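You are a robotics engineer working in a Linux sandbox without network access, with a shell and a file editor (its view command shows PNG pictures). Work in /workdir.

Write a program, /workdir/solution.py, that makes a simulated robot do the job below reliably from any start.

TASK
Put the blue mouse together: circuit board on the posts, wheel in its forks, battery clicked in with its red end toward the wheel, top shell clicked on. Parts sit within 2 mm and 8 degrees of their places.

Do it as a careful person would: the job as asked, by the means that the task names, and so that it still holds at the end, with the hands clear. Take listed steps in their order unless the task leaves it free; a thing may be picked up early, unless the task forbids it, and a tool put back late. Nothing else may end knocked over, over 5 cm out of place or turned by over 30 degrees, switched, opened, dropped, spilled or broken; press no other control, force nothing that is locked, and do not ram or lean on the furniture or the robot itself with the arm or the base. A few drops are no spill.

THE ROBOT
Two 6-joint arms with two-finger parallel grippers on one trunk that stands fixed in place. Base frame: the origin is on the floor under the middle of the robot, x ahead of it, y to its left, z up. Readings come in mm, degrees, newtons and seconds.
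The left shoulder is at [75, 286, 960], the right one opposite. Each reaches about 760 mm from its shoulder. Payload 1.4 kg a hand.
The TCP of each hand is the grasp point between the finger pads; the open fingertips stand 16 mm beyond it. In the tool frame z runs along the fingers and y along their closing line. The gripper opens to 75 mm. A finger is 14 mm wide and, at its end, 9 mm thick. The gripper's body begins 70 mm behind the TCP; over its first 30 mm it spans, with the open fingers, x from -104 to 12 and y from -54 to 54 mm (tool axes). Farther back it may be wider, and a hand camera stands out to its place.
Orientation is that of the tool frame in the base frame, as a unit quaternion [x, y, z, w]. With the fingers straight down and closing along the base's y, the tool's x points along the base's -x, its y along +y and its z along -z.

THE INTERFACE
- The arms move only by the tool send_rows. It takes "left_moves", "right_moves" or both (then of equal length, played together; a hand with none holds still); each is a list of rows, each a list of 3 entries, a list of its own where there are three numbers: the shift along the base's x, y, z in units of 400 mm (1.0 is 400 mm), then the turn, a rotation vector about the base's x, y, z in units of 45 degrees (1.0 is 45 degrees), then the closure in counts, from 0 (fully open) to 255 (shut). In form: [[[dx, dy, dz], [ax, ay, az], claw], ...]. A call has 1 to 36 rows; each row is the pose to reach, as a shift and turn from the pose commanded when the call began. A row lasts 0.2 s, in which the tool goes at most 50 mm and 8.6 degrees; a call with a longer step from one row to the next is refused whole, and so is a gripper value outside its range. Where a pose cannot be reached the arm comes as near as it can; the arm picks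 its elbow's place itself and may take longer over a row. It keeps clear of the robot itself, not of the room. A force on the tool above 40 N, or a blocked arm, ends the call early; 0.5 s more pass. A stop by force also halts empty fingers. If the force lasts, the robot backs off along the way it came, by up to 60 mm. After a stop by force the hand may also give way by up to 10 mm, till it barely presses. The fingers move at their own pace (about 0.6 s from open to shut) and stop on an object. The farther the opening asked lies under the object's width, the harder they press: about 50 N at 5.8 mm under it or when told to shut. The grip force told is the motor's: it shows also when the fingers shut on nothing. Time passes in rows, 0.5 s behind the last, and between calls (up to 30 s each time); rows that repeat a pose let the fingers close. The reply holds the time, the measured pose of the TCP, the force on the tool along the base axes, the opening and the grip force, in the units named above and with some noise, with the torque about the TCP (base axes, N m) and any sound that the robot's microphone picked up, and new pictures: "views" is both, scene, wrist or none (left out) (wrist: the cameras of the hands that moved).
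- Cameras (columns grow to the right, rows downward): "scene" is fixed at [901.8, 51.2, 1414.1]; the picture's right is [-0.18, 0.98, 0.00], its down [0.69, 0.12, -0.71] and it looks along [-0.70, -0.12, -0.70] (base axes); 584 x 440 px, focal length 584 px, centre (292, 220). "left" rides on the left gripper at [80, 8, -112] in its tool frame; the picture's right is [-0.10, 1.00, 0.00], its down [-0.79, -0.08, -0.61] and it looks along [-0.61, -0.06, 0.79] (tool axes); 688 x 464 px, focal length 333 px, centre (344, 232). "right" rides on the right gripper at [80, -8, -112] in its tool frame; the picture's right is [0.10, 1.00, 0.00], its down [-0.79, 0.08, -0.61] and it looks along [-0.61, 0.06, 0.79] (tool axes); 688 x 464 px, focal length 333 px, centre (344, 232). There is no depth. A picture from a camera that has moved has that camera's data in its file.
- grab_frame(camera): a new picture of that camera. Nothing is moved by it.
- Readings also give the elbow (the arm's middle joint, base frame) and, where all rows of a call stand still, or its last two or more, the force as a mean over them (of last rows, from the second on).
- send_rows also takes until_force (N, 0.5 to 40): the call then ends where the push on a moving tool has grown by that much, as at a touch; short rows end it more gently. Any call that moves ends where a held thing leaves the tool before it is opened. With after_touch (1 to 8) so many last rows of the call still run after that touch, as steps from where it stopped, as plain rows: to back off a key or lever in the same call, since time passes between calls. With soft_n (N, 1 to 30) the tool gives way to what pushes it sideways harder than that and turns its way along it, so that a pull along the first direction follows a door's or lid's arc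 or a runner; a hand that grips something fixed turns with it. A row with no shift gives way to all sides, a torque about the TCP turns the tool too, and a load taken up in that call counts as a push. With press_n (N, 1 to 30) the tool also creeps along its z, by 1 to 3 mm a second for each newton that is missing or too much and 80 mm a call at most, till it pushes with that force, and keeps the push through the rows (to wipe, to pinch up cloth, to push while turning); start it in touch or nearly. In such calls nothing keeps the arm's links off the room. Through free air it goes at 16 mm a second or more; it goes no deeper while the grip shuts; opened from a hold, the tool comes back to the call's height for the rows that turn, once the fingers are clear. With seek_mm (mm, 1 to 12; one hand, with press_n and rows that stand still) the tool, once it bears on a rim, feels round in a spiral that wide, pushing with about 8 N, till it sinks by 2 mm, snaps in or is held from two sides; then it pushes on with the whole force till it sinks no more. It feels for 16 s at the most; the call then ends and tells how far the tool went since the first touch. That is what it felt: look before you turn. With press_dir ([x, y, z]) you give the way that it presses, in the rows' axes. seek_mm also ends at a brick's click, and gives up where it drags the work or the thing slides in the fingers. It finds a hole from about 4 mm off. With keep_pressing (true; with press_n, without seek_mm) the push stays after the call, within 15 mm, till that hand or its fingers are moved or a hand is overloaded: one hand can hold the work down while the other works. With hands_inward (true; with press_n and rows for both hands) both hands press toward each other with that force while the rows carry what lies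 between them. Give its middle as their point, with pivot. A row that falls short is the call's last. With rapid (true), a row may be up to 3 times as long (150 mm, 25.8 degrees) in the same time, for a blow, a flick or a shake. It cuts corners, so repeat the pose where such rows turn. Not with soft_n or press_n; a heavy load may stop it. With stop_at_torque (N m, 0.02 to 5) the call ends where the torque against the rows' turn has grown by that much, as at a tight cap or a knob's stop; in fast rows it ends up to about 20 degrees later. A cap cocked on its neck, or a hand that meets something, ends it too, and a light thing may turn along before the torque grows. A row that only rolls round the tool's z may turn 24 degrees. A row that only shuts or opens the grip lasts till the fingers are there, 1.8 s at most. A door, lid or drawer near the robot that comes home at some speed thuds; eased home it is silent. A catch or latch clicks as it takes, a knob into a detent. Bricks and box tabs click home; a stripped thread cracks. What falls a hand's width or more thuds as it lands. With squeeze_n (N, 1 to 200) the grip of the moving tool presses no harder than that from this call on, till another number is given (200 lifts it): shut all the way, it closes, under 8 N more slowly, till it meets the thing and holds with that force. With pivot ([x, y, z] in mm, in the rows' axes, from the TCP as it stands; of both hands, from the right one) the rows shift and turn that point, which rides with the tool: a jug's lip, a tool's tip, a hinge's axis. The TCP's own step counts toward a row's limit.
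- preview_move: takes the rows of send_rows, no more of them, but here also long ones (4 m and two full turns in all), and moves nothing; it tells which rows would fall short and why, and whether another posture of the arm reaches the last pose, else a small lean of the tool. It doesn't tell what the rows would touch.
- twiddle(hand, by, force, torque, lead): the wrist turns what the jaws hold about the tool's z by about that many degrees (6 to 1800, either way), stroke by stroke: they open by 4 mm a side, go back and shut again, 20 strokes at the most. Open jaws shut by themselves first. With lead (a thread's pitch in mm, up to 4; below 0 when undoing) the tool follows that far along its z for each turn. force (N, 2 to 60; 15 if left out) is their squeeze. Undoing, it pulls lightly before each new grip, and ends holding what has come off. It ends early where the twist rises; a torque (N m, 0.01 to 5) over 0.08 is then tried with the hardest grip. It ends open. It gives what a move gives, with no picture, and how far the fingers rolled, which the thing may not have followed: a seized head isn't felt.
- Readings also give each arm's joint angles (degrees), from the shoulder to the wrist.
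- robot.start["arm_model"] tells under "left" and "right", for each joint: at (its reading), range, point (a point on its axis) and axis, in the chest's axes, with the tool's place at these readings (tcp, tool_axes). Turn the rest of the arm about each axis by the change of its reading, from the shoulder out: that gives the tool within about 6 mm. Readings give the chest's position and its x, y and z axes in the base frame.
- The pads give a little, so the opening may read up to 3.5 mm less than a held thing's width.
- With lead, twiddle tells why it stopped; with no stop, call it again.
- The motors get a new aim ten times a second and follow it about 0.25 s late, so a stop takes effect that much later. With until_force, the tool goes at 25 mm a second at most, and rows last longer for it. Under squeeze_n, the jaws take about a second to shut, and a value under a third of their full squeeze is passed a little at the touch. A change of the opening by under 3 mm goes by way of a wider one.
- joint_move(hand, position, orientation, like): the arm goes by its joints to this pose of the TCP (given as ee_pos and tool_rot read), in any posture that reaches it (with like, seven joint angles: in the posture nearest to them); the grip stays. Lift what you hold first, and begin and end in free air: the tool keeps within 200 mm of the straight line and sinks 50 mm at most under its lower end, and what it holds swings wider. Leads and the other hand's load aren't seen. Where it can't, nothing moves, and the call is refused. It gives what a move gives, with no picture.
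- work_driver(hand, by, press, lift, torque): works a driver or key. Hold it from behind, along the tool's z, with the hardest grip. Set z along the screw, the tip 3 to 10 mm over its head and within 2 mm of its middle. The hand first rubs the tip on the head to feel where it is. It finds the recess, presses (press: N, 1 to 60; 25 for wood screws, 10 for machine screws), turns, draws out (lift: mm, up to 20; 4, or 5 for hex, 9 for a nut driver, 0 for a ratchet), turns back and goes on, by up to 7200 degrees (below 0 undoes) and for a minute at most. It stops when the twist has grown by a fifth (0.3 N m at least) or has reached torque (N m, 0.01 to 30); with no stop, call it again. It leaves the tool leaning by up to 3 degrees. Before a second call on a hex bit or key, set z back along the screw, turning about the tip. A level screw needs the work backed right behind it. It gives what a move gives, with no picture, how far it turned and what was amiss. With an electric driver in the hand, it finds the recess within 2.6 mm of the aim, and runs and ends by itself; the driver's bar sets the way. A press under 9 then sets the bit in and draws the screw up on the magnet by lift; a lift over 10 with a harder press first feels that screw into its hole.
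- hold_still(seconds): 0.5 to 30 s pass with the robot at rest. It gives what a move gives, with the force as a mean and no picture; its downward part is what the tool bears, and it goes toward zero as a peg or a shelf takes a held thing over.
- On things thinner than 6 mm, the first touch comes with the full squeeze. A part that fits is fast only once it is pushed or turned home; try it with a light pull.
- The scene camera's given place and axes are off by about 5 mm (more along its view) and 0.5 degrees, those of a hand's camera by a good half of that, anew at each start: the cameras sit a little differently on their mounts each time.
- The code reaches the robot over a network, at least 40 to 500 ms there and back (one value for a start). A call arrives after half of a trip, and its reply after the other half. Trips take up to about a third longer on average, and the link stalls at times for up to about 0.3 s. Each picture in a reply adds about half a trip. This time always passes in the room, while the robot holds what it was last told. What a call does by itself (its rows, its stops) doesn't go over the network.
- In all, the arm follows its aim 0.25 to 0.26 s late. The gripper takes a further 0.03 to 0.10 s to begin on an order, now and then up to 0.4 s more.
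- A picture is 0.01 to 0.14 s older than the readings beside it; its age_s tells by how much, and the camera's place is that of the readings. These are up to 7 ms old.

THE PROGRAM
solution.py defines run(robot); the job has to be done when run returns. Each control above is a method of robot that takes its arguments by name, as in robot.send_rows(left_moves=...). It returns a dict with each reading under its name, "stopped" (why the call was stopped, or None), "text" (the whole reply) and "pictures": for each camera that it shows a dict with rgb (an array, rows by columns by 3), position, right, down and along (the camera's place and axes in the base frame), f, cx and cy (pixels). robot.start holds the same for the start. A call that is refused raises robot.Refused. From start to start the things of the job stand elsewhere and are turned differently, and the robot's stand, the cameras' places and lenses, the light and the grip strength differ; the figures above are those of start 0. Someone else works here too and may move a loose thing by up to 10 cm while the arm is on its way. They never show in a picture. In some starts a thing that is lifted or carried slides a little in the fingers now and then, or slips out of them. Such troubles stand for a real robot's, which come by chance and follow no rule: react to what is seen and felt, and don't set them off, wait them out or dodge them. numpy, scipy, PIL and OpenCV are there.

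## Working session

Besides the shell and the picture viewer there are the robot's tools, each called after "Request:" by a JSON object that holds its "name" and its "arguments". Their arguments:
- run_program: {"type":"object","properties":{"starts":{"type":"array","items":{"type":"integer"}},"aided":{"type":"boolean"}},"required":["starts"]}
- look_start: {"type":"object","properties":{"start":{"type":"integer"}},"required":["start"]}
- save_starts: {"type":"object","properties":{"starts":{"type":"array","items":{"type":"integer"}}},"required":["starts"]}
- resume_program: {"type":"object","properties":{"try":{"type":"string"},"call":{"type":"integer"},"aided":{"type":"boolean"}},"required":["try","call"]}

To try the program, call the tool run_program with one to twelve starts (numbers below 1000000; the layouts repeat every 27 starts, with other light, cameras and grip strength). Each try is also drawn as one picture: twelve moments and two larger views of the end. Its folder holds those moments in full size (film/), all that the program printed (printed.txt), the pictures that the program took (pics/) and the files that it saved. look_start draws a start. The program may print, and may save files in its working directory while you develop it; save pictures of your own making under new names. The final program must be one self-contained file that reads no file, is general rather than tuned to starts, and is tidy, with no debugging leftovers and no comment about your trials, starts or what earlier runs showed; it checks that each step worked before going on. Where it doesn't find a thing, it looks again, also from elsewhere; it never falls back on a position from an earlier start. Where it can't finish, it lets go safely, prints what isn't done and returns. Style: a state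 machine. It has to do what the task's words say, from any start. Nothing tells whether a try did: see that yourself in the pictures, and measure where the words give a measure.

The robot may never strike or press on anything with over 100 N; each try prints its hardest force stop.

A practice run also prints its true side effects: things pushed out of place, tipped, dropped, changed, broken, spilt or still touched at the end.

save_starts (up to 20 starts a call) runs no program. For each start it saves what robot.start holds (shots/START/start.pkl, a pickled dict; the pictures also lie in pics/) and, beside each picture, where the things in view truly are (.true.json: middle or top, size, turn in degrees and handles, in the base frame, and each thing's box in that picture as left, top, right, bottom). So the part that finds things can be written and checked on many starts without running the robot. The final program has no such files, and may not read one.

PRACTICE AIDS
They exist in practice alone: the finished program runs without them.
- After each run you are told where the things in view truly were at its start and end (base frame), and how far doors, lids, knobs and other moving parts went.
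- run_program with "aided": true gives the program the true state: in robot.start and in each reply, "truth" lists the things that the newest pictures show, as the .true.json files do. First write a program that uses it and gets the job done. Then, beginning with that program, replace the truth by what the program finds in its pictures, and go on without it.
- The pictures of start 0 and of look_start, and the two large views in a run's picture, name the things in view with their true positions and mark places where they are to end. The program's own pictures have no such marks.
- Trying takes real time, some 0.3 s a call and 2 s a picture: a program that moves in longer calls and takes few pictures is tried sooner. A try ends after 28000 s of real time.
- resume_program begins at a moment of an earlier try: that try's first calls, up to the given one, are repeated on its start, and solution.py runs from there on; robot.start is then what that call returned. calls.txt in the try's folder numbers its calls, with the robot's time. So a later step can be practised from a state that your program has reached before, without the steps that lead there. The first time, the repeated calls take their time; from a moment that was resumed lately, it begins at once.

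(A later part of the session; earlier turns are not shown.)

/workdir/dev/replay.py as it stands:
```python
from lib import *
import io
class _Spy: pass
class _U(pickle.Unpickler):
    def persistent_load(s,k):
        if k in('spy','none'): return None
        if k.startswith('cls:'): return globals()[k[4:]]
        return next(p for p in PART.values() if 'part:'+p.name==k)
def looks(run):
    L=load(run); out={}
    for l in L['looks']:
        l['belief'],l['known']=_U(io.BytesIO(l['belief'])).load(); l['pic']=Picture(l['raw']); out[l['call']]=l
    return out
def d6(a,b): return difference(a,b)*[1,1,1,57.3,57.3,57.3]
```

```bash
cd /workdir && cat src/a_geom* src/e_arm* src/f_belief* src/g_sight*
```

```text
import collections
import copy
import dataclasses
import functools
import itertools

import cv2
import numpy as np
from scipy.spatial import Delaunay
from scipy.spatial.transform import Rotation

# Lengths are in mm, angles in radians unless a name says otherwise, poses are 4 x 4 matrices.

# ---------------------------------------------------------------- geometry

X, Y, Z = np.eye(3)
DEG = np.pi / 180


def unit(v):
    return v / np.maximum(np.linalg.norm(v, axis=-1, keepdims=True), 1e-12)


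def turn(v):
    """The rotation matrix of a rotation vector."""
    angle = float(np.sqrt(np.dot(v, v)))
    if angle < 1e-12:
        return np.eye(3)
    x, y, z = np.asarray(v) / angle
    k = np.array([[0, -z, y], [z, 0, -x], [-y, x, 0]])
    return np.eye(3) + np.sin(angle) * k + (1 - np.cos(angle)) * k @ k


def turn_vector(rot):
    cosine = (rot[0, 0] + rot[1, 1] + rot[2, 2] - 1) / 2
    if cosine < -0.9:
        return Rotation.from_matrix(rot).as_rotvec()
    axis = np.array([rot[2, 1] - rot[1, 2], rot[0, 2] - rot[2, 0], rot[1, 0] - rot[0, 1]]) / 2
    sine = max(np.sqrt(axis @ axis), 1e-12)
    return axis * np.arctan2(sine, cosine) / sine


def pose(place=(0, 0, 0), rot=None):
    out = np.eye(4)
    out[:3, 3] = place
    if rot is not None:
        out[:3, :3] = rot
    return out


def inverse(frame):
    return pose(-frame[:3, :3].T @ frame[:3, 3], frame[:3, :3].T)


def apply(frame, points):
    return np.asarray(points, float) @ frame[:3, :3].T + frame[:3, 3]


def nudge(frame, step):
    """The pose after a shift and a turn (six numbers) along its own axes."""
    return frame @ pose(step[:3], turn(step[3:]))


def difference(frame, other):
    """The six numbers that nudge frame to other."""
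    rel = inverse(frame) @ other
    return np.r_[rel[:3, 3], turn_vector(rel[:3, :3])]


def heading(frame):
    return np.arctan2(frame[1, 0] - frame[0, 1], frame[0, 0] + frame[1, 1])


def upright(frame, axis):
    """The pose, rolled about one of its own axes until its z points up as far as it can."""
    roll = np.arctan2(np.cross(frame[:3, 2], Z) @ frame[:3, axis], frame[2, 2])
    return frame @ pose(rot=turn(roll * np.eye(3)[axis]))


# ---------------------------------------------------------------- the arms

JOINTS = [0, 1, 3, 4, 5, 6]
LEVER = np.array([1, 1, 1, 150, 150, 150])
STIFFNESS = np.array([80, 80, 80, 10, 10, 10]) * 1000.0     # of the joints, N mm per radian


class Arm:
    """An arm's kinematics and its moves, all in terms of its own readings."""

    def __init__(self, robot, side):
        self.robot, self.side = robot, side
        start = robot.start
        model = start["arm_model"][side]
        chest = pose(start["chest position"], np.array(start["chest axes"]).T)
        self.zero = np.array(model["at"])[JOINTS] * DEG
        self.limits = np.array(model["range"])[JOINTS].T * DEG
        self.pivots = apply(chest, model["point"])[JOINTS]
        self.axes = unit(np.array(model["axis"])[JOINTS] @ chest[:3, :3].T)
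        self.rest = chest @ pose(model["tcp"], Rotation.from_matrix(np.array(model["tool_axes"]).T).as_matrix())
        self.claw, self.snapped = 0, False
        self.read(start)
        self.aim = self.forward(self.joints)[0]
        self.mount = inverse(self.aim) @ Picture(start["pictures"][side]).frame

    def forward(self, joints):
        """The tool's pose, how each joint nudges it, and the joints' places and axes."""
        rot, shift = np.eye(3), np.zeros(3)
        pivots, axes = np.empty((6, 3)), np.empty((6, 3))
        for i in range(6):
            pivots[i], axes[i] = rot @ self.pivots[i] + shift, rot @ self.axes[i]
            rot = rot @ turn(self.axes[i] * (joints[i] - self.zero[i]))
            shift = pivots[i] - rot @ self.pivots[i]
        tool = pose(shift, rot) @ self.rest
        slopes = np.c_[np.cross(axes, tool[:3, 3] - pivots) @ tool[:3, :3], axes @ tool[:3, :3]].T
        return tool, slopes, pivots, axes

    def solve(self, goal, joints):
        """The joint angles for a tool pose, from a guess; None if it is out of reach."""
        for _ in range(25):
            tool, slopes = self.forward(joints)[:2]
            miss, slopes = difference(tool, goal) * LEVER, slopes * LEVER[:, None]
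            if np.linalg.norm(miss) < 0.01:
                return joints
            step = np.linalg.solve(slopes.T @ slopes + 4 * np.eye(6), slopes.T @ miss)
            joints = np.clip(joints + step * min(1, 0.5 / np.abs(step).max()), *(self.limits + [[-0.2], [0.2]]))
            joints[2] = max(joints[2], 15 * DEG)
        return None

    def posture(self, goal):
        """Joint angles with the elbow up for a tool pose, from scratch."""
        toward = goal[:3, 3] - self.pivots[0]
        joints = np.array([np.arctan2(toward[1], toward[0]) * self.axes[0, 2], 0.7, 1.3, 1.0, np.pi / 2, 0])
        tool, slopes = self.forward(joints)[:2]
        joints[5] = heading(inverse(tool) @ goal) * np.sign(slopes[5, 5])
        return self.solve(goal, joints) if abs(joints[5]) < self.limits[1, 5] + 0.4 else None

    def loads(self, joints):
        """The weight's torque on the shoulder, the elbow and the two wrist joints, roughly scaled."""
        tool, _, pivots, axes = self.forward(joints)
        masses = np.array([apply(tool, (-44, 0, -110)), 0.8 * pivots[3], 0.8 * pivots[2]])
        weights = np.array([1, 0.8, 0.8])
        return np.array([np.cross(masses[:n].sum(0) - weights[:n].sum() * pivots[i], -Z) @ axes[i]
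                         for i, n in ((1, 3), (2, 2), (3, 1), (4, 1))]) / 300

    def read(self, reply):
        side = self.side
        self.joints = np.array(reply[side + "_joint angles"])[JOINTS] * DEG
        self.sharpen(pose(reply[side + "_ee_pos"], Rotation.from_quat(reply[side + "_tool_rot"]).as_matrix()))
        self.opening = float(reply[side + "_opening"])
        self.force = np.array(reply.get(side + "_mean force", reply[side + "_contact_force"]), float)
        self.snapped |= any(sound in str(reply.get("heard")) for sound in ("snap", "click"))

    def sharpen(self, tool):
        """Brings the coarsely rounded joint angles in line with a reading of the tool's pose."""
        frame, slopes = self.forward(self.joints)[:2]
        weighted = slopes.T * LEVER ** 2
        self.joints = self.joints + np.linalg.solve(weighted @ slopes + 40 ** 2 * np.eye(6),
                                                    weighted @ difference(frame, tool))

    def send(self, poses, **options):
        """Commands tool poses, one for each row."""
        rows = [[((p[:3, 3] - self.aim[:3, 3]) / 400).tolist(),
                 (turn_vector(p[:3, :3] @ self.aim[:3, :3].T) / (45 * DEG)).tolist(), self.claw] for p in poses]
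        reply = self.robot.send_rows(**{self.side + "_moves": rows}, views="none", **options)
        self.read(reply)
        cut_short = reply["stopped"] or "out of reach" in reply["text"]
        self.aim = self.forward(self.joints)[0] if cut_short else poses[-1]
        return reply

    def follow(self, waypoints, pace=35.0, rest=3, **options):
        """Moves through waypoints in joint space, at most pace mm a row, and rests there."""
        poses, joints = [], self.commanded()
        for goal in waypoints:
            spans = [np.abs(self.forward(at)[1] @ (goal - joints)) for at in (joints, (joints + goal) / 2, goal)]
            count = max(max(np.linalg.norm(s[:3]) / pace, np.linalg.norm(s[3:]) / (7.5 * DEG)) for s in spans)
            poses += [self.forward(at)[0] for at in np.linspace(joints, goal, int(count) + 2)[1:]]
            joints = goal
        poses += poses[-1:] * rest
        replies = []
        while poses and not (replies and replies[-1]["stopped"]):
            count = next((i for i, p in enumerate(poses[:36])
                          if np.linalg.norm(difference(self.aim, p)[3:]) > 150 * DEG), 36)
            replies.append(self.send(poses[:count], **options))
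            poses = poses[count:]
        return replies[-1]

    def exert(self, force, point):
        """Leads the command so that a point of the tool pushes where it is; both are in the tool's axes."""
        torques = self.forward(self.joints)[1].T @ np.r_[force, np.cross(point, force)]
        return self.follow([self.joints + torques / STIFFNESS], 12)

    def lead(self):
        """How far the command lies beyond the tool."""
        return self.aim[:3, 3] - self.forward(self.joints)[0][:3, 3]

    def commanded(self):
        joints = self.solve(self.aim, self.joints)
        return self.joints if joints is None else joints


# ---------------------------------------------------------------- what is known, and how well

def spreads(shift, angle):
    """A covariance of a pose from its spreads in mm and in degrees."""
    return np.diag(np.r_[np.broadcast_to(shift, 3), np.broadcast_to(angle, 3) * DEG] ** 2)


def adjoint(frame):
    rot = frame[:3, :3]
    return np.block([[rot, np.cross(frame[:3, 3], rot.T).T], [np.zeros((3, 3)), rot]])


class Link:
    """A pose, and how each unknown nudges it."""

    def __init__(self, frame, slopes):
        self.frame, self.slopes = frame, slopes

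    def __matmul__(self, other):
        return Link(self.frame @ other.frame, adjoint(inverse(other.frame)) @ self.slopes + other.slopes)

    def inverse(self):
        return Link(inverse(self.frame), -adjoint(self.frame) @ self.slopes)


OFFSET, SAG, DRIFT = slice(0, 6), slice(6, 10), slice(10, 16)
DRIFT_SPREAD, DRIFT_SPAN = np.array([0.15, 0.2, 0.2, 0.3, 0.25, 0.3]) * DEG, 60 * DEG
BENCH_HEIGHT = 764.0


class Belief:
    """A Kalman filter over the arms' errors, the cameras' mounts and the things' poses."""

    def __init__(self, arms, scene_camera, things):
        self.arms = arms
        sizes = {**dict.fromkeys(arms, 16), **{name: 6 for name in
                 ("left camera", "right camera", "scene camera", "bench", *things)}}
        ends = np.cumsum(list(sizes.values()))
        self.blocks = {name: slice(end - size, end) for (name, size), end in zip(sizes.items(), ends)}
        self.cov = np.zeros((ends[-1], ends[-1]))
        self.frames, self.parents, self.errors, self.last_joints = {}, {}, {}, {}
        for side, arm in arms.items():
            self.errors[side], self.last_joints[side] = np.zeros(16), arm.joints
            block = self.blocks[side]
            self.cov[block, block] = np.diag(np.r_[[2.2 * DEG] * 6, [0.6 * DEG] * 4, DRIFT_SPREAD] ** 2)
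            self.put(side + " camera", arm.mount, spreads((2.5, 2.5, 4), 0.3), side)
        self.put("scene camera", scene_camera, spreads((4, 4, 7), 0.45))
        self.put("bench", pose(BENCH_HEIGHT * Z), spreads((0, 0, 8), (0.1, 0.1, 0)))

    def put(self, name, frame, cov, parent=None):
        """Starts a thing afresh, relative to its parent."""
        block = self.blocks[name]
        self.cov[block], self.cov[:, block] = 0, 0
        self.cov[block, block] = cov
        self.frames[name], self.parents[name] = frame, parent

    def loosen(self, name, cov):
        block = self.blocks[name]
        self.cov[block, block] += cov

    def attach(self, name, parent):
        """From now on the thing rides with this parent."""
        link = self.between(parent, name)
        change = np.eye(len(self.cov))
        change[self.blocks[name]] = link.slopes
        self.cov = change @ self.cov @ change.T
        self.frames[name], self.parents[name] = link.frame, parent

    def joint_errors(self, side, joints):
        """How far the true joints are from these readings, and how that depends on the unknowns."""
        slopes = np.c_[np.eye(6), np.eye(6)[:, 1:5] * self.arms[side].loads(joints), np.eye(6)]
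        return slopes @ self.errors[side], slopes

    def tool_at(self, side, joints):
        return self.arms[side].forward(joints + self.joint_errors(side, joints)[0])[0]

    def joints_for(self, side, goal, near=None):
        """The joint readings at which the tool truly is at the goal; None if it can't get there."""
        arm = self.arms[side]
        joints = arm.posture(goal) if near is None else arm.solve(goal, near)
        return None if joints is None else joints - self.joint_errors(side, joints)[0]

    def locate(self, name):
        slopes = np.zeros((6, len(self.cov)))
        if name in self.arms:
            arm = self.arms[name]
            error, inner = self.joint_errors(name, arm.joints)
            frame, outer = arm.forward(arm.joints + error)[:2]
            slopes[:, self.blocks[name]] = outer @ inner
            return Link(frame, slopes)
        slopes[:, self.blocks[name]] = np.eye(6)
        link = Link(self.frames[name], slopes)
        return self.locate(self.parents[name]) @ link if self.parents[name] else link

    def between(self, origin, name):
        return self.locate(origin).inverse() @ self.locate(name)

    def __getitem__(self, name):
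        return self.locate(name).frame

    def doubt(self, link):
        return link.slopes @ self.cov @ link.slopes.T

    def advance(self, side):
        """The part of an arm's error that follows no rule changes as the arm moves."""
        joints = self.arms[side].joints
        kept = np.exp(-(np.linalg.norm(joints - self.last_joints[side]) + 0.1 * DEG) / DRIFT_SPAN)
        rows = np.arange(len(self.cov))[self.blocks[side]][DRIFT]
        self.errors[side][DRIFT] *= kept
        self.cov[rows] *= kept
        self.cov[:, rows] *= kept
        self.cov[rows, rows] += (1 - kept ** 2) * DRIFT_SPREAD ** 2
        self.last_joints[side] = joints

    def absorb(self, origin, name, frame, information, pull=0.0, noise=0.0):
        """Takes in a measured pose of a thing in the origin's axes; pull is the data's slope there."""
        total = np.zeros(len(self.cov))
        for _ in range(3):
            link = self.between(origin, name)
            cross = self.cov @ link.slopes.T
            gain = cross @ np.linalg.inv(information @ (link.slopes @ cross + noise) + np.eye(6))
            step = gain @ (pull - information @ (difference(frame, link.frame) - link.slopes @ total)) - total
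            total += step
            for key, block in self.blocks.items():
                if key in self.errors:
                    self.errors[key] += step[block]
                elif key in self.frames:
                    self.frames[key] = nudge(self.frames[key], step[block])
        self.cov = self.cov - gain @ information @ cross.T
        self.cov = (self.cov + self.cov.T) / 2


# ---------------------------------------------------------------- seeing things

FIT_NOISE = spreads(0.15, 0.25)
# Scores of a fit: enough where the thing is expected, enough anywhere, and beyond doubt.
PLAUSIBLE, SURE, CLEAR = 0.31, 0.39, 0.6


class Sighting:
    """The best fit of a thing's model in a picture, given what is believed plus some slack."""

    def __init__(self, belief, picture, camera, name, model, others=(), slack=0.0):
        self.belief, self.picture, self.camera, self.name = belief, picture, camera, name
        self.model, self.others, self.slack = model, others, slack
        link = belief.between(camera, name)
        self.guess = link.frame
        along = np.r_[self.guess[:3, 3] @ self.guess[:3, :3], 0, 0, 0] * model.size_doubt
        self.noise = FIT_NOISE + np.outer(along, along)
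        self.doubt = belief.doubt(link) + self.noise + slack
        self.firmness = np.linalg.inv(self.doubt)
        self.fit, self.score, self.surprise = None, 0.0, 0.0

    @property
    def merit(self):
        return self.score - 0.002 * self.surprise ** 2

    def settle(self, frame, levels, reaches=(5, 3, 2)):
        """Refines a start from coarse to fine, and keeps the result if it is the best so far."""
        for level in levels:
            fit = refine(level, self.model, frame, self.others, reaches, (self.guess, self.firmness))
            frame, reaches = fit.frame, (2.5, 2)
        step = difference(self.guess, frame)
        surprise = float(np.sqrt(step @ self.firmness @ step))
        if self.fit is None or fit.score - 0.002 * surprise ** 2 > self.merit:
            self.fit, self.score, self.surprise = fit, fit.score, surprise

    def seek(self):
        """Tries the expected pose, then the shifts, turns and distances that the doubt allows."""
        depth = max(self.guess[2, 3], 50)
        blur = np.sqrt(np.trace(self.doubt[:3, :3]) / 3)
        self.settle(self.guess, [self.picture], (4, 2))
        if self.score < CLEAR or blur > 1.5:
            levels = self.picture.pyramid(self.model.length * self.picture.focal / depth)
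            for start in self.starts(levels[0], blur / depth):
                self.settle(start, levels)
        self.settle(slide(self.picture, self.model, self.fit.frame, self.others, 10, least=10)[0], [self.picture])
        return self

    def starts(self, level, blur):
        def best_of(starts, keep, reach=6):
            tries = [slide(level, self.model, start, self.others, reach) for start in starts]
            return [frame for frame, _ in sorted(tries, key=lambda found: -found[1])[:keep]]

        count = min(int(np.sqrt(self.doubt[5, 5]) * 2.5 / (7 * DEG) + 0.5), 4)
        starts = best_of([self.guess @ pose(rot=turn(7 * DEG * k * Z)) for k in range(-count, count + 1)], 2,
                         int(np.clip(3.5 * blur * level.focal, 4, 60)))
        if blur > 0.015:
            starts = best_of([pose(scale * start[:3, 3], start[:3, :3]) for start in starts
                              for scale in (0.945, 1, 1.055)], len(starts) + 1)
        if np.sqrt(self.doubt[3, 3] + self.doubt[4, 4]) > 11 * DEG:
            starts = best_of(starts + [start @ pose(rot=turn(np.r_[axis, 0])) for start in starts[:2]
                                       for axis in circle(22 * DEG, 8)], 4)
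        return starts

    def accept(self):
        self.belief.loosen(self.name, self.slack)
        pull = self.firmness @ difference(self.guess, self.fit.frame)
        self.belief.absorb(self.camera, self.name, self.fit.frame, self.fit.information, pull, self.noise)


def colour_mask(picture, part, disc):
    """Where the picture has the part's colour; disc makes a round kernel that is so many mm wide."""
    hue, saturation, value = cv2.split(cv2.cvtColor(picture.balanced, cv2.COLOR_RGB2HSV))
    if part is BASE:
        around = cv2.morphologyEx(value, cv2.MORPH_CLOSE, np.ones_like(disc(70)))
        mask = cv2.morphologyEx(np.uint8((value < 0.72 * around) & (saturation < 0.4)), cv2.MORPH_CLOSE, disc(8))
        return cv2.morphologyEx(mask, cv2.MORPH_OPEN, disc(22))
    middle, spread, least = part.hue
    mask = (np.abs((hue - middle + 180) % 360 - 180) < spread) & (saturation * value > 6) & (saturation > least)
    return cv2.morphologyEx(np.uint8(mask), cv2.MORPH_CLOSE, disc(9))


def blobs(picture, camera, part):
    """Places on the bench where the picture shows something like the part, each with its misfit."""
    height = BENCH_HEIGHT + part.rest + part.patch[2]

    def on_bench(pixel):
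        ray = camera[:3, :3] @ picture.ray(pixel)
        depth = (height - camera[2, 3]) / min(ray[2], -0.1)
        return camera[:3, 3] + depth * ray, depth / picture.focal

    def disc(width):
        return cv2.getStructuringElement(cv2.MORPH_ELLIPSE, (int(width / on_bench(picture.centre)[1] / 2) * 2 + 1,) * 2)

    if part is TUB:
        specks = cv2.morphologyEx(picture.smooth.min(2), cv2.MORPH_TOPHAT, disc(8))
        glitter = cv2.GaussianBlur(specks, (0, 0), len(disc(14)))
        rows, columns = np.nonzero((glitter == cv2.dilate(glitter, np.ones_like(disc(80)))) & (glitter > 1))
        found = [(np.log(glitter.max() / glitter[v, u]), on_bench((u, v))[0]) for u, v in zip(columns, rows)]
    else:
        _, _, stats, centres = cv2.connectedComponentsWithStats(colour_mask(picture, part, disc))
        found = [(abs(np.log(area * scale ** 2 / part.area)), place)
                 for area, (place, scale) in zip(stats[1:, cv2.CC_STAT_AREA], map(on_bench, centres[1:]))]
    return [(misfit, place) for misfit, place in found if misfit < 1.9 and 150 < place[0] < 720 and abs(place[1]) < 600]


def recognise(picture, camera, part, model, place, lean, others=()):
    """Tries the part's model at a place in every heading, and leaning if it may; gives the best fit."""
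    view = inverse(camera)
    depth = apply(view, place)[2]
    levels = picture.pyramid(1.5 * model.length * picture.focal / depth)
    reach = int(max(16, 0.22 * model.length) * levels[0].focal / depth) + 2
    firmness = np.linalg.inv(spreads(10, (lean / 2 + 3, lean / 2 + 3, 10)))
    best = None
    for leans in ([(0, 0)], circle(22 * DEG, 6))[:1 + (lean > 10)]:
        starts = [view @ pose(place, turn(np.r_[axis, 0]) @ turn(yaw * Z)) @ pose(-part.patch)
                  for axis in leans for yaw in np.arange(0, 360, 12) * DEG]
        tries = [slide(levels[0], model, start, others, reach, 10 if part is TUB else 30) for start in starts]
        for start, _ in sorted(tries, key=lambda found: -found[1])[:5]:
            frame, reaches = start, (5, 3, 2)
            for level in levels:
                fit = refine(level, model, frame, others, reaches, (start, firmness))
                frame, reaches = fit.frame, (3, 2)
            best = fit if best is None or fit.score > best.score else best
        if best.score > CLEAR:
            break
    return best
```

```bash
cd /workdir && cat src/d_vision* && cat dev/hooks.py dev/log.sh dev/sum.sh dev/build.sh dev/ed.py
```

```text
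# ---------------------------------------------------------------- fitting models to pictures

BACKGROUND = np.array([165.0, 165.0, 155.0])


def spread_out(counts):
    """For groups of these sizes: each member's group, and its rank in the group."""
    group = np.repeat(np.arange(len(counts)), counts)
    return group, np.arange(len(group)) - (np.cumsum(counts) - counts)[group]


class Picture:
    """One camera picture. Its frame is the camera's pose: x right, y down, z along the view."""

    def __init__(self, data):
        self.rgb = np.ascontiguousarray(data["rgb"])
        self.smooth = cv2.GaussianBlur(self.rgb.astype(np.float32), (0, 0), 0.6)
        axes = np.c_[data["right"], data["down"], data["along"]]
        self.frame = pose(data["position"], Rotation.from_matrix(axes).as_matrix())
        self.focal = float(data["f"])
        self.centre = np.array([data["cx"], data["cy"]], float) - 0.5
        self.size = np.array(self.rgb.shape[1::-1])

    def halved(self):
        small = copy.copy(self)
        vars(small).pop("slopes", None)
        small.smooth, small.balanced = cv2.pyrDown(self.smooth), cv2.pyrDown(self.balanced)
        small.focal, small.centre, small.size = self.focal / 2, self.centre / 2, (self.size + 1) // 2
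        return small

    def balanced(self):
        """The picture without its colour cast."""
        colours = self.smooth[::2, ::2].reshape(-1, 3)
        brightness = colours.sum(1)
        white = np.median(colours[(brightness >= np.percentile(brightness, 60)) & (colours.max(1) < 250)
                                  | (brightness <= np.percentile(brightness, 1))], axis=0) + 1
        return self.smooth * (white.mean() / white)

    def slopes(self):
        soft = cv2.GaussianBlur(self.smooth, (0, 0), 1.0)
        return np.pad(np.dstack(np.gradient(soft, axis=(1, 0))), ((100, 100), (100, 100), (0, 0)))

    def pyramid(self, pixels):
        """Ever finer copies of the picture, from one in which this span is at most 100 pixels."""
        return (self.halved.pyramid(pixels / 2) if pixels > 100 else []) + [self]

    def project(self, points):
        """Pixels of points that are given in the camera's axes."""
        return points[..., :2] / np.maximum(points[..., 2:], 1.0) * self.focal + self.centre

    def ray(self, pixels):
        flat = (np.asarray(pixels, float) - self.centre) / self.focal
        return np.concatenate([flat, np.ones(flat.shape[:-1] + (1,))], -1)

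    def contains(self, pixels, margin=2):
        return ((pixels > margin) & (pixels < self.size - 1 - margin)).all(-1)

    def read(self, pixels):
        grid = np.float32(pixels).reshape(len(pixels), -1, 2)
        found = cv2.remap(self.smooth, grid, None, cv2.INTER_LINEAR, borderMode=cv2.BORDER_REPLICATE)
        return found.reshape(pixels.shape[:-1] + (3,))


class Drawing:
    """What a picture should show of some models, each at a pose in the camera's axes."""

    def __init__(self, picture, placed):
        self.picture = picture
        up = picture.frame[2, :3]
        corners, normals, colours, owners = [], [], [], []
        for index, (model, frame) in enumerate(placed):
            points = apply(frame, model.points)[model.faces]
            normal = model.normals @ frame[:3, :3].T
            shown = ((points[:, 0] * normal).sum(1) < 0) & (points[:, :, 2].min(1) > 5)
            light = 0.6 + 0.4 * np.clip(normal[shown] @ up, 0, 1)
            corners.append(points[shown])
            normals.append(normal[shown])
            colours.append(model.colours[shown] * light[:, None])
            owners.append(np.full(shown.sum(), index))
        corners, self.normals = np.concatenate(corners), np.concatenate(normals)
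        self.colours = np.vstack(colours + [BACKGROUND])
        self.owners = np.concatenate(owners + [[-1]])
        self.offsets = (corners[:, 0] * self.normals).sum(1)
        self.flat = picture.project(corners)
        self.sides = np.roll(self.flat, 1, axis=1) - self.flat
        self.low, self.high = self.flat.min(1), self.flat.max(1)

    def cast(self, pixels):
        """The nearest face at each pixel (-1 for none) and its depth."""
        order = np.argsort(pixels[:, 1])
        first, last = np.searchsorted(pixels[order, 1], [self.low[:, 1], self.high[:, 1]])
        face, rank = spread_out(last - first)
        row = order[first[face] + rank]
        near = (pixels[row, 0] >= self.low[face, 0]) & (pixels[row, 0] <= self.high[face, 0])
        row, face = row[near], face[near]
        a, b = self.flat[face] - pixels[row, None], self.sides[face]
        inside = (a[..., 0] * b[..., 1] >= a[..., 1] * b[..., 0]).all(1)
        row, face = row[inside], face[inside]
        depth = self.offsets[face] / (self.picture.ray(pixels[row]) * self.normals[face]).sum(1)
        order = np.argsort(-depth)
        faces, depths = np.full(len(pixels), -1), np.full(len(pixels), np.inf)
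        faces[row[order]], depths[row[order]] = face[order], depth[order]
        return faces, depths

    def likeness(self):
        """How well the tints of the first model agree with the picture's, up to 1."""
        own = self.owners[:-1] == 0
        spans = np.linspace(self.low[own].min(0), self.high[own].max(0), 30)
        pixels = np.stack(np.meshgrid(*spans.T), -1).reshape(-1, 2)
        faces = self.cast(pixels)[0]
        shown = (self.owners[faces] == 0) & self.picture.contains(pixels)
        columns, rows = np.round(pixels[shown]).astype(int).T
        colours = np.array([self.picture.balanced[rows, columns], self.colours[faces[shown]]])
        brightness = colours.mean(2, keepdims=True)
        tints = (colours - brightness) / (brightness + 12)
        seen, wanted = unit((tints / np.sqrt((tints ** 2).sum(2, keepdims=True) + 0.1)).reshape(2, tints[0].size))
        return seen @ wanted


class Edges:
    """Points on a model's visible edges, with the colour step that each should show."""

    def __init__(self, picture, model, frame, others=(), spacing=2.5, least=10.0):
        points = apply(frame, model.points)
        facing = ((points[model.faces[:, 0]] * (model.normals @ frame[:3, :3].T)).sum(1) < 0)[model.sides]
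        ends = model.edges[(facing[:, 0] != facing[:, 1]) | (facing[:, 0] & model.sharp)]
        is_seam = np.r_[np.zeros(len(ends), bool), np.ones(len(model.lines), bool)]
        ends = np.vstack([ends, model.lines])
        flat = picture.project(points)
        along = flat[ends[:, 1]] - flat[ends[:, 0]]
        length = np.minimum(np.linalg.norm(along, axis=1), 1000) * (points[ends, 2].min(1) > 5)
        counts = np.diff(np.round(np.r_[0, np.cumsum(length)] / spacing)).astype(int)
        edge, rank = spread_out(counts)
        share = (rank + 0.5) / counts[edge]
        ends, is_seam = ends[edge], is_seam[edge]
        own = model.points[ends[:, 0]] * (1 - share[:, None]) + model.points[ends[:, 1]] * share[:, None]
        seen = apply(frame, own)
        pixels = picture.project(seen)
        normals = unit(along[edge][:, ::-1] * (-1, 1))
        drawing = Drawing(picture, [(model, frame), *others])
        behind, depth_behind = drawing.cast(pixels - 0.35 * normals)
        ahead, depth_ahead = drawing.cast(pixels + 0.35 * normals)
        step = drawing.colours[ahead] - drawing.colours[behind]
        step[is_seam] = -0.5 * drawing.colours[ahead[is_seam]]
        contrast = np.linalg.norm(step, axis=1)
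        slack = np.where(is_seam, 1.5, 0.4)
        keep = picture.contains(pixels) & (contrast > least) & (
            np.maximum(depth_behind, depth_ahead) > seen[:, 2] - slack)
        self.points, self.pixels, self.normals, self.is_seam = own[keep], pixels[keep], normals[keep], is_seam[keep]
        self.contrast, step = contrast[keep], step[keep]
        self.brightness = (drawing.colours[ahead] + drawing.colours[behind])[keep].mean(1) / 2
        tint = step - step.mean(1, keepdims=True)
        tinted = np.clip((np.linalg.norm(tint, axis=1, keepdims=True) - 15) / 25, 0, 1) * ~self.is_seam[:, None]
        self.step = unit(step - 0.75 * tinted * (step - tint))
        self.picture, self.drawing = picture, drawing

    def __len__(self):
        return len(self.points)

    def scan(self, reach):
        """Measures how well the expected step shows across each edge point, every half pixel."""
        steps = np.arange(-reach - 1.5, reach + 1.6, 0.5)
        across = self.pixels[:, None] + steps[None, :, None] * self.normals[:, None]
        side = self.normals[:, None, ::-1] * (-1, 1)
        colours = sum(self.picture.read(across + k * side) for k in (-1, 0, 1)) / 3
        level = (colours * self.step[:, None]).sum(2)
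        slope = level[:, 4:-2] - level[:, 2:-4]
        ridge = level[:, 3:-3] - np.maximum(level[:, :-6], level[:, 6:])
        self.response = np.maximum(np.where(self.is_seam[:, None], ridge, slope), 0)
        self.steps = steps[3:-3]
        left, mid, right = self.response[:, :-2], self.response[:, 1:-1], self.response[:, 2:]
        is_peak = (mid > left) & (mid >= right)
        self.peaks = self.steps[1:-1] + 0.25 * (right - left) / np.maximum(2 * mid - left - right, 1e-6) * is_peak
        light = np.clip(colours[:, 4:-4].mean(2) / self.brightness[:, None], 0.25, 1)
        expected = 2.0 * np.sqrt(light) + 0.08 * self.contrast[:, None] * light
        self.strength = is_peak * mid ** 2 / (mid ** 2 + expected ** 2)

    def match(self, offsets, spread):
        """For each point, moved by its offset: the miss to the best peak nearby, and a weight."""
        misses = self.peaks - offsets[:, None]
        merit = self.strength ** 2 / (1 + (misses / spread) ** 2) ** 2
        rows, best = np.arange(len(self)), merit.argmax(1)
        return misses[rows, best], merit[rows, best]

    def linearise(self, frame):
        """Each point's offset across its edge at this pose, and how a nudge changes that."""
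        seen = apply(frame, self.points)
        pixels = self.picture.project(seen)
        pull = np.c_[self.normals * self.picture.focal,
                     -((pixels - self.picture.centre) * self.normals).sum(1)] / seen[:, 2:]
        pull = pull @ frame[:3, :3]
        return ((pixels - self.pixels) * self.normals).sum(1), np.c_[pull, np.cross(self.points, pull)]


class Fit:
    """A model's pose in a camera's axes, a score for how well it matches, and the pose's information."""

    def __init__(self, frame, score, information, count):
        self.frame, self.score, self.information, self.count = frame, score, information, count


EDGE_NOISE = 1.0


def refine(picture, model, frame, others=(), reaches=(6, 3, 2), prior=None, spacing=2.5):
    """Moves a model from a near pose onto its edges. The prior is (pose, information matrix)."""
    anchor, firmness = prior or (frame, np.diag([1 / 20 ** 2] * 3 + [1 / 0.2 ** 2] * 3))
    for reach in reaches:
        edges = Edges(picture, model, frame, others, spacing)
        if len(edges) < 12:
            return Fit(frame, 0.0, np.zeros((6, 6)), 0)
        edges.scan(reach + 1)
        for spread in np.geomspace(0.6 * reach, max(0.2 * reach, 0.7), 6):
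            offsets, slopes = edges.linearise(frame)
            misses, weights = edges.match(offsets, spread)
            weighted = slopes.T * weights / EDGE_NOISE ** 2
            information = weighted @ slopes
            frame = nudge(frame, np.linalg.solve(information + firmness,
                                                 weighted @ misses + firmness @ difference(frame, anchor)))
    weights = edges.match(edges.linearise(frame)[0], 1.2)[1]
    importance = np.minimum(edges.contrast, 60)
    score = weights @ importance / importance.sum() / model.clarity
    if model.likeness:
        score *= np.clip(1 - 4 * (model.likeness - edges.drawing.likeness()), 0.1, 1)
    return Fit(frame, float(score), information, len(edges))


def slide(picture, model, frame, others=(), reach=30, least=30.0):
    """Shifts a model across the picture to where its edges show best; gives the pose and a score."""
    edges = Edges(picture, model, frame, others, least=least)
    if len(edges) < 8:
        return frame, 0.0
    total = np.zeros((2 * reach + 1, 2 * reach + 1), np.float32)
    solid = ~edges.is_seam
    wanted = np.float32(edges.normals[:, :, None] * edges.step[:, None]).reshape(-1, 6)
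    for (u, v), want, contrast in zip(np.round(edges.pixels[solid]).astype(int) + 100, wanted[solid],
                                      edges.contrast[solid]):
        found = picture.slopes[v - reach:v + reach + 1, u - reach:u + reach + 1] @ want
        total += found / (np.abs(found) + 0.06 * contrast + 1)
    v, u = np.unravel_index(total.argmax(), total.shape)
    middle = picture.project(frame[:3, 3])
    before, after = unit(picture.ray([middle, middle + (u - reach, v - reach)]))
    return pose(rot=turn(np.cross(before, after))) @ frame, float(total.max() / max(solid.sum(), 1))




# ================= development hooks
import pickle as _pk, time as _tm, os as _os, traceback as _tb, re as _re
np.set_printoptions(precision=1, suppress=True, linewidth=170)
RESUME = None
import builtins as _bi
_OUT=[]
def print(*a):
    t=' '.join(map(str,a)); _OUT.append(t)
    if not t.startswith(('  ','==')): _bi.print(t[:1500])
VERBOSE = 1
class _Spy:
    def __init__(s, robot): s._r=robot; s.start=robot.start; s.Refused=robot.Refused; s.calls=0; s.log=[]; s.t=0; s.truth=None
    def __getstate__(s): return dict(calls=s.calls,t=s.t)
    def __setstate__(s,d): s.__dict__.update(d)
    def __getattr__(s, name):
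        if name.startswith('_'): raise AttributeError(name)
        def call(**k):
            s.calls+=1; r=getattr(s._r,name)(**k); s.t=r.get('time_s',s.t); s.last=r
            if r.get('truth'): s.truth=r['truth']
            s.log.append((s.calls,name,k,{a:b for a,b in r.items() if a!='pictures'}))
            extra=[l for l in r['text'].split('\n') if l.strip() and not _re.match(r'(time_s|left_|right_|chest|left joints allow|right joints allow)',l) and name!='grab_frame']
            if extra: print('      #%d'%s.calls,' / '.join(extra)[:400])
            return r
        return call
_D=dict(views=[],looks=[],cur=None,n=0)
def _overlay(pic,model,frame,others,txt,ok):
    c=pic.project(apply(frame,(model.points.min(0)+model.points.max(0))/2)); s=float(np.clip(230/(model.length*pic.focal/max(frame[2,3],50)),1.2,4)); box=np.array([330,280])
    lo=c-box/2/s; im0=(255*(pic.rgb[:,:,::-1]/255.)**.75).astype(np.uint8)
    im=cv2.warpAffine(im0,np.array([[s,0,-lo[0]*s],[0,s,-lo[1]*s]]),(330,280),flags=cv2.INTER_CUBIC)
    e=Edges(pic,model,frame,others,spacing=2.5)
    if len(e):
        e.scan(3); w=e.match(np.zeros(len(e)),1.2)[1]
        for u,ww in zip((e.pixels-lo)*s,w): cv2.circle(im,tuple(np.round(u*8).astype(int)),6,(0,255,0) if ww>0.2 else (0,0,255),-1,cv2.LINE_AA,3)
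    cv2.putText(im,txt,(3,14),0,0.45,(0,0,0),3); cv2.putText(im,txt,(3,14),0,0.45,(0,255,255) if ok else (0,0,255),1)
    _D['views'].append(im)
def _wrap(cls,name):
    def deco(f):
        old=getattr(cls,name); setattr(cls,name,lambda self,*a,**k: f(old,self,*a,**k))
    return deco
_S=[]
@_wrap(Sighting,'__init__')
def _(old,s,*a,**k): old(s,*a,**k); s.taken=False; _S.append(s)
@_wrap(Sighting,'accept')
def _(old,s): old(s); s.taken=True
def _say(s): return '%s%.2f s%.1f d%.1f n%d'%('*' if s.taken else '',s.score,s.surprise,np.linalg.norm(s.fit.frame[:3,3]-s.guess[:3,3]),s.fit.count)
@_wrap(Workplace,'look')
def _(old,w,*a,**k):
    _S.clear(); old(w,*a,**k); _D['n']=w.robot.calls
    raw=w.robot.last['pictures'][w.camera.split()[0]]
    _D['looks'].append(dict(call=w.robot.calls,state=_D['cur'],camera=w.camera,raw=raw,belief=_pk.dumps((w.belief,[p.name for p in w.known])),seated=[p.name for p in w.seated]))
    if VERBOSE: print('    look #%d %s'%(w.robot.calls,w.camera),*['fingers '+_say(s) for s in _S])
@_wrap(Workplace,'spot')
def _(old,w,part,*a,**k):
    _S.clear(); t=_tm.process_time(); ok=old(w,part,*a,**k)
    s=next((s for s in _S if s.taken),None) or max(_S,key=lambda s:s.score)
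    rel=difference(pose(part.seat),w.belief.between(BASE.name,part.name).frame)*[1,1,1,57.3,57.3,57.3] if part.seat and BASE in w.known else w.place_of(part)[:3,3]
    if VERBOSE: print('      %-13s'%part.name,'ok ' if ok else 'NO ',' | '.join(map(_say,_S)),rel,'%.1fs'%(_tm.process_time()-t))
    _overlay(w.picture,s.model,s.fit.frame,s.others,'#%d %s %s'%(_D['n'],_D['cur'],_say(s)),ok)
    return ok
_recognise=recognise
def recognise(picture,camera,part,model,place,lean,others=()):
    t=_tm.process_time(); f=_recognise(picture,camera,part,model,place,lean,others)
    if VERBOSE: print('      recognise',part.name,place,'%.2f n%d'%(f.score,f.count),(camera@f.frame)[:3,3],'%.1fs'%(_tm.process_time()-t))
    _overlay(picture,model,f.frame,others,'#%d recog %.2f'%(_D['n'],f.score),f.score>SURE)
    return f
@_wrap(Workplace,'shift')
def _(old,w,goal,*a,**k):
    before=w.tool; m=w.miss(goal); r=old(w,goal,*a,**k); a=w.arm
    if VERBOSE: print('    shift #%d'%w.robot.calls,'asked',m,'went',apply(w.tool,FINGERTIP)-apply(before,FINGERTIP),'twist %.1f'%(np.linalg.norm(difference(w.tool,goal)[3:])/DEG),'lead',a.lead(),'F',a.force,'op',a.opening)
    return r
@_wrap(Arm,'exert')
def _(old,a,f,p):
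    before=a.forward(a.joints)[0]; r=old(a,f,p)
    if VERBOSE: print('    exert #%d %.0f'%(a.robot.calls,np.linalg.norm(f)),'went',apply(a.forward(a.joints)[0],FINGERTIP)-apply(before,FINGERTIP),'lead',a.lead(),'F',a.force,'op',a.opening,'gap %.1f'%-_D['m'].work.miss(_D['m'].tool_for(0))[2] if _D['m'].work.held and _D['m'].tries<len(NUDGES) else '')
    return r
@_wrap(Workplace,'travel')
def _(old,w,goal,*a,**k):
    r=old(w,goal,*a,**k); a=w.arm
    if VERBOSE: print('    travel #%d'%w.robot.calls,w.side,goal[:3,3],'miss',w.miss(goal),'q',np.round(a.joints/DEG),'F',a.force)
    return r
@_wrap(Workplace,'grip')
def _(old,w,o,*a,**k):
    r=old(w,o,*a,**k)
    if VERBOSE: print('    grip #%d %.1f ->'%(w.robot.calls,o),w.arm.opening,w.robot.last[w.side+'_grasp_force'],'F',w.arm.force)
    return r
class _P(_pk.Pickler):
    def persistent_id(s,o):
        if isinstance(o,Part): return 'part:'+o.name
        if isinstance(o,_Spy): return 'spy'
        if isinstance(o,Picture): return 'none'
        if isinstance(o,type) and globals().get(o.__name__) is o: return 'cls:'+o.__name__
class _U(_pk.Unpickler):
    def persistent_load(s,k):
        if k=='spy': return s.spy
        if k=='none': return None
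        if k.startswith('cls:'): return globals()[k[4:]]
        return next(p for p in globals().values() if isinstance(p,Part) and 'part:'+p.name==k)
def _dump(o):
    import io; b=io.BytesIO(); _P(b).dump(o); return b.getvalue()
class _Pk:
    dumps=staticmethod(_dump); dump=staticmethod(_pk.dump); load=staticmethod(_pk.load)
_pk=_Pk
_CK={}
@_wrap(Assembly,'step')
def _(old,m,state):
    spy=m.work.robot; _D['cur']=state.__name__; _D['m']=m
    print('== %s %s  #%d t=%.0f cpu=%.0f'%(state.__name__,m.part.name if m.part else '',spy.calls,spy.t,_tm.process_time()-_D['t0']),
          *([(m.grasp.side,m.grasp.hold.point,m.grasp.hold.across,m.grasp.facing,m.grasp.pitch,m.grasp.lean,'stopover' if m.stopover is not None else '')] if state.__name__=='reach' else []))
    return old(m,state)
def run(robot):
    import io
    spy=_Spy(robot); _D.update(views=[],looks=[],t0=_tm.process_time()); _CK.clear()
    try:
        Assembly(spy).run()
    except Exception: print(_tb.format_exc())
    print('END calls %d t=%.0f cpu=%.0f'%(spy.calls,spy.t,_tm.process_time()-_D['t0']))
    open('detail.txt','w').write('\n'.join(_OUT)+'\n'); _OUT.clear()
    _pk.dump(dict(looks=_D['looks'],log=spy.log,start=robot.start),open('log.pkl','wb'))
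    v=_D['views']
    for k in range(0,len(v),20):
        ims=v[k:k+20]; ims+=[np.zeros_like(ims[0])]*(-len(ims)%5)
        cv2.imwrite('fits%d.jpg'%(k//20),np.vstack([np.hstack(ims[i:i+5]) for i in range(0,len(ims),5)]),[1,88])
#!/bin/bash
# log.sh RUNDIRPREFIX from to [all]
f=$(ls -d /workdir/runs/$1* | head -1)/detail.txt
if [ -n "$4" ]; then cat $f; else grep -v "^    shift" $f; fi | sed 's/  */ /g; s/\[ /[/g; s/ [0-9.]*s$//' | cut -c1-150 | sed -n "/$2/,/$3/p"
#!/bin/bash
# sum.sh RUN : one short digest for each start of a run
for d in /workdir/runs/$1*; do echo "--- $(basename $d): $(grep '^END' $d/detail.txt) | $(grep -E '^(The mouse|Not done)' $d/detail.txt)"; grep -E '^(Setback|Traceback)' $d/detail.txt | cut -c1-110 | uniq -c; done
#!/bin/bash
# build.sh [dev [extra python lines]]
cd /workdir
if [ "$1" = dev ]; then cat src/[a-z]_*.py dev/hooks.py > solution.py; shift; for l in "$@"; do echo "$l" >> solution.py; done
else cat src/[a-z]_*.py > solution.py; fi
python3 -c "import ast;ast.parse(open('solution.py').read())" && wc -l solution.py
def sub(f,a,b,n=1):
    f='/workdir/src/'+[x for x in __import__('os').listdir('/workdir/src') if x.startswith(f)][0]
    s=open(f).read(); assert s.count(a)>=1,(f,a); assert n==0 or s.count(a)==1,('several',f,a); open(f,'w').write(s.replace(a,b))
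```

```bash
cd /workdir && dev/log.sh 021_start53 '== find top' '== align top' all | head -70; cat dev/show.py; ls runs/021_start53 runs/021_start53/film
```

```text
== find top shell #135 t=229 cpu=47
 travel #136 right [550.3 -172.7 875.1] miss [-0. -1. -1.9] q [15. 48. 61. 52. 89. 1.] F [-3. -0.8 -0.4]
 look #137 right camera fingers 0.21 s0.5 d0.2 n246
 recognise top shell [573.3 -178.3 778. ] 0.67 n282 [586.9 -168.1 764.8]
 top shell ok *0.66 s0.9 d3.1 n270 [149.2 -11.7 -6.5 -0.3 0.2 4.8]
 bottom shell ok *0.51 s3.1 d5.0 n922 [485. -57.8 768.4]
 tub of screws ok *0.55 s3.8 d4.9 n295 [573.7 118.5 767. ]
== plan top shell #137 t=235 cpu=50
== reach top shell #137 t=235 cpu=51 ('right', (0, 0, 3), 0, -1, -20, 0, '')
 grip #138 65.0 -> 64.9 0.1 F [-2.6 -0.8 -0.4]
 travel #139 right [579.6 -171.2 834.7] miss [0.4 -0.2 -3.8] q [12. 63. 43. 60. 76. -36.] F [2. 0.5 0.4]
 look #140 right camera fingers *0.73 s0.7 d0.2 n247
 top shell ok *0.53 s1.1 d1.6 n312 | 0.53 s0.3 d1.6 n311 [144.7 -9.7 -6.9 -0.2 0.2 5. ]
 bottom shell ok *0.58 s1.0 d0.3 n1107 [486.6 -58.6 768.5]
 shift #141 asked [1.5 1.2 -27.4] went [3. 0.5 -27.6] twist 0.1 lead [0. 0.4 -3.9] F [-2.4 -0.4 0.7] op 64.9
 shift #142 asked [-1.2 0.7 0. ] went [-1.2 0.4 -2.2] twist 0.2 lead [0. 0.7 -1.7] F [1.4 0.2 0.1] op 64.9
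 look #143 right camera fingers *0.79 s0.8 d0.3 n248
 top shell ok *0.47 s1.6 d1.3 n330 | 0.47 s0.3 d1.3 n329 [144.9 -9.7 -7.1 -0.2 0. 4.9]
 shift #144 asked [0.6 1.2 -18.5] went [2.6 1.3 -14.5] twist 0.5 lead [-1.1 0.6 -5.9] F [-0. -0.4 0.9] op 64.9
 shift #145 asked [-1.8 0. -5.4] went [1. 0.1 -6.8] twist 0.4 lead [-3.7 0.5 -4.5] F [2.9 0.1 0.7] op 65.0
 shift #146 asked [-2.6 -0.1 0. ] went [-0.9 0.3 -1. ] twist 0.2 lead [-5.3 0.2 -3.5] F [5.8 0.7 0.8] op 64.9
 look #147 right camera fingers *0.73 s0.9 d0.4 n248
 top shell ok 0.43 s2.9 d2.3 n345 | *0.46 s0.5 d2.3 n322 [142.7 -9.1 -7. -0.4 -0.3 5.1]
 shift #148 asked [-2. 1.5 1.6] went [0.4 -0.1 -0.1] twist 0.3 lead [-6.7 1.8 -1.8] F [3.4 -0. -0.2] op 65.0
 shift #149 asked [-2.4 1.5 1.6] went [-2.3 -0.1 0.1] twist 0.4 lead [-6.7 3.4 -0.3] F [3.8 -0.2 -0.2] op 64.9
 shift #150 asked [-0.3 1.6 1.5] went [-0.4 0.7 0.1] twist 0.2 lead [-6.5 4.3 1.2] F [3.3 -0.4 -0.3] op 65.0
== pick top shell #150 t=258 cpu=54
 grip #151 0.0 -> 59.8 57.9 F [-0.4 -0.4 -0.8]
 shift #152 asked [0. 0. 35.] went [-5.8 -1.3 18.8] twist 1.8 lead [2. 4.4 16.5] F [1.5 0.4 -3.7] op 59.9
 look #153 right camera
 top shell ok 0.42 s2.9 d1.6 n339 | *0.43 s0.4 d1.8 n349 [134.3 -15.8 12.5 -1.3 1.4 4.1]
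== carry top shell #153 t=266 cpu=55
 travel #154 right [536.8 -117.4 846.6] miss [0.8 5. 13.7] q [20. 53. 61. 50. 81. -24.] F [2.5 0.7 -3.4]
 look #155 right camera
 top shell ok *0.45 s1.0 d0.3 n340 | 0.45 s0.2 d0.3 n340 [76.8 -5. 39.7 -1.9 -0.5 0.6]
 bottom shell NO 0.02 s1.4 d2.8 n1228 | 0.02 s1.3 d3.5 n1196 [486.7 -58.5 768.4]
 travel #156 right [507.1 -133.2 875.9] miss [0.7 2. 0.3] q [21. 52. 52. 67. 88. -8.] F [1.1 0.2 -3.1]
 look #157 right camera
 recognise bottom shell [486.8 -58.5 776.8] 0.04 n580 [495.5 -89. 743.9]
 travel #158 right [250. -310. 980.] miss [-1.4 -5. -14.1] q [-2. -8. 108. 80. 88. -1.] F [1.6 0.1 0.7]
 travel #160 right [466.8 -105. 871.5] miss [0.2 1. 0.9] q [26. 45. 67. 59. 87. -7.] F [2.4 0.9 0.3]
 look #161 right camera
 recognise bottom shell [414.7 -40.2 772.3] 0.57 n1015 [428.3 -31. 767.4]
 recognise bottom shell [439.2 -32.7 772.3] 0.57 n1018 [428.3 -30.9 767.3]
 bottom shell ok *0.57 s1.5 d1.9 n1013 [429.7 -31.4 769. ]
 bottom shell ok *0.57 s0.7 d0.3 n1017 [429.9 -31.5 769. ]
Setback with the top shell: the bottom shell was not where it had been.
== recover top shell #161 t=284 cpu=65
== carry top shell #161 t=284 cpu=65
 travel #162 right [449.9 -106.3 847.4] miss [1.4 1. 2.9] q [27. 34. 93. 35. 91. 6.] F [2.2 0.8 -0.2]
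 look #163 right camera
 top shell ok 0.05 s1.3 d1.5 n327 | *0.58 s1.9 d6.2 n341 [75.9 -3.3 43.7 0. 13.2 0. ]
 bottom shell ok *0.59 s0.8 d0.9 n1226 | 0.59 s0.4 d0.9 n1234 [430.2 -31.9 769. ]
 travel #164 right [420.5 -30.5 845.3] miss [1.1 -1.3 -0.2] q [42. 41. 81. 45. 108. 18.] F [-1.5 -1.4 -0.2]
== align top shell #164 t=297 cpu=68
import sys
from replay import *
# show.py RUN part call call ... : believed pose before the look, and the free fit
run,name=sys.argv[1:3]; L=looks(run); part=PART[name]; ims=[]
for c in map(int,sys.argv[3:]):
    l=L[c]; b=l['belief']; pic=l['pic']; side=l['camera'].split()[0]
    model=assembled(tuple(p for p in ORDER if p.name in l['seated'])) if part is BASE else part.model
    others=[(gripper(b.arms[side].opening),b.between(l['camera'],side).frame)]
    others+=[(p.model,b.between(l['camera'],p.name).frame) for p in (TUB,BASE,*ORDER) if p.name in l['known'] and p is not part and not (part is BASE and p.name in l['seated'])]
    s=Sighting(b,pic,l['camera'],part.name,model,others,part.spreads(3,4)).seek()
    cen=pic.project(apply(s.fit.frame,part.centre)); z=float(np.clip(300/(model.length*pic.focal/s.fit.frame[2,3]),1.2,4))
    ims.append(label(overlay(pic,[],z,cen,(420,400)),'%d'%c))
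    im=overlay(pic,[],z,cen,(420,400)); e=Edges(pic,model,s.fit.frame,others); lo=cen-np.array((420,400))/2/z
    if len(e):
        e.scan(3); w=e.match(np.zeros(len(e)),1.2)[1]
        for u,ww in zip((e.pixels-lo)*z,w): cv2.circle(im,tuple(np.round(u*8).astype(int)),7,(0,255,0) if ww>0.2 else (0,0,255),-1,cv2.LINE_AA,3)
    ims.append(label(im,'%.2f s%.1f'%(s.score,s.surprise)))
sheet(ims,4,'a')
runs/021_start53:
calls.txt
detail.txt
film
film.png
fits0.jpg
fits1.jpg
fits2.jpg
fits3.jpg
fits4.jpg
log.pkl
pics
printed.txt
solution.py

runs/021_start53/film:
00_0s.png
01_24s.png
02_47s.png
03_65s.png
04_83s.png
05_111s.png
06_133s.png
07_170s.png
08_202s.png
09_240s.png
10_297s.png
11_338s.png
```

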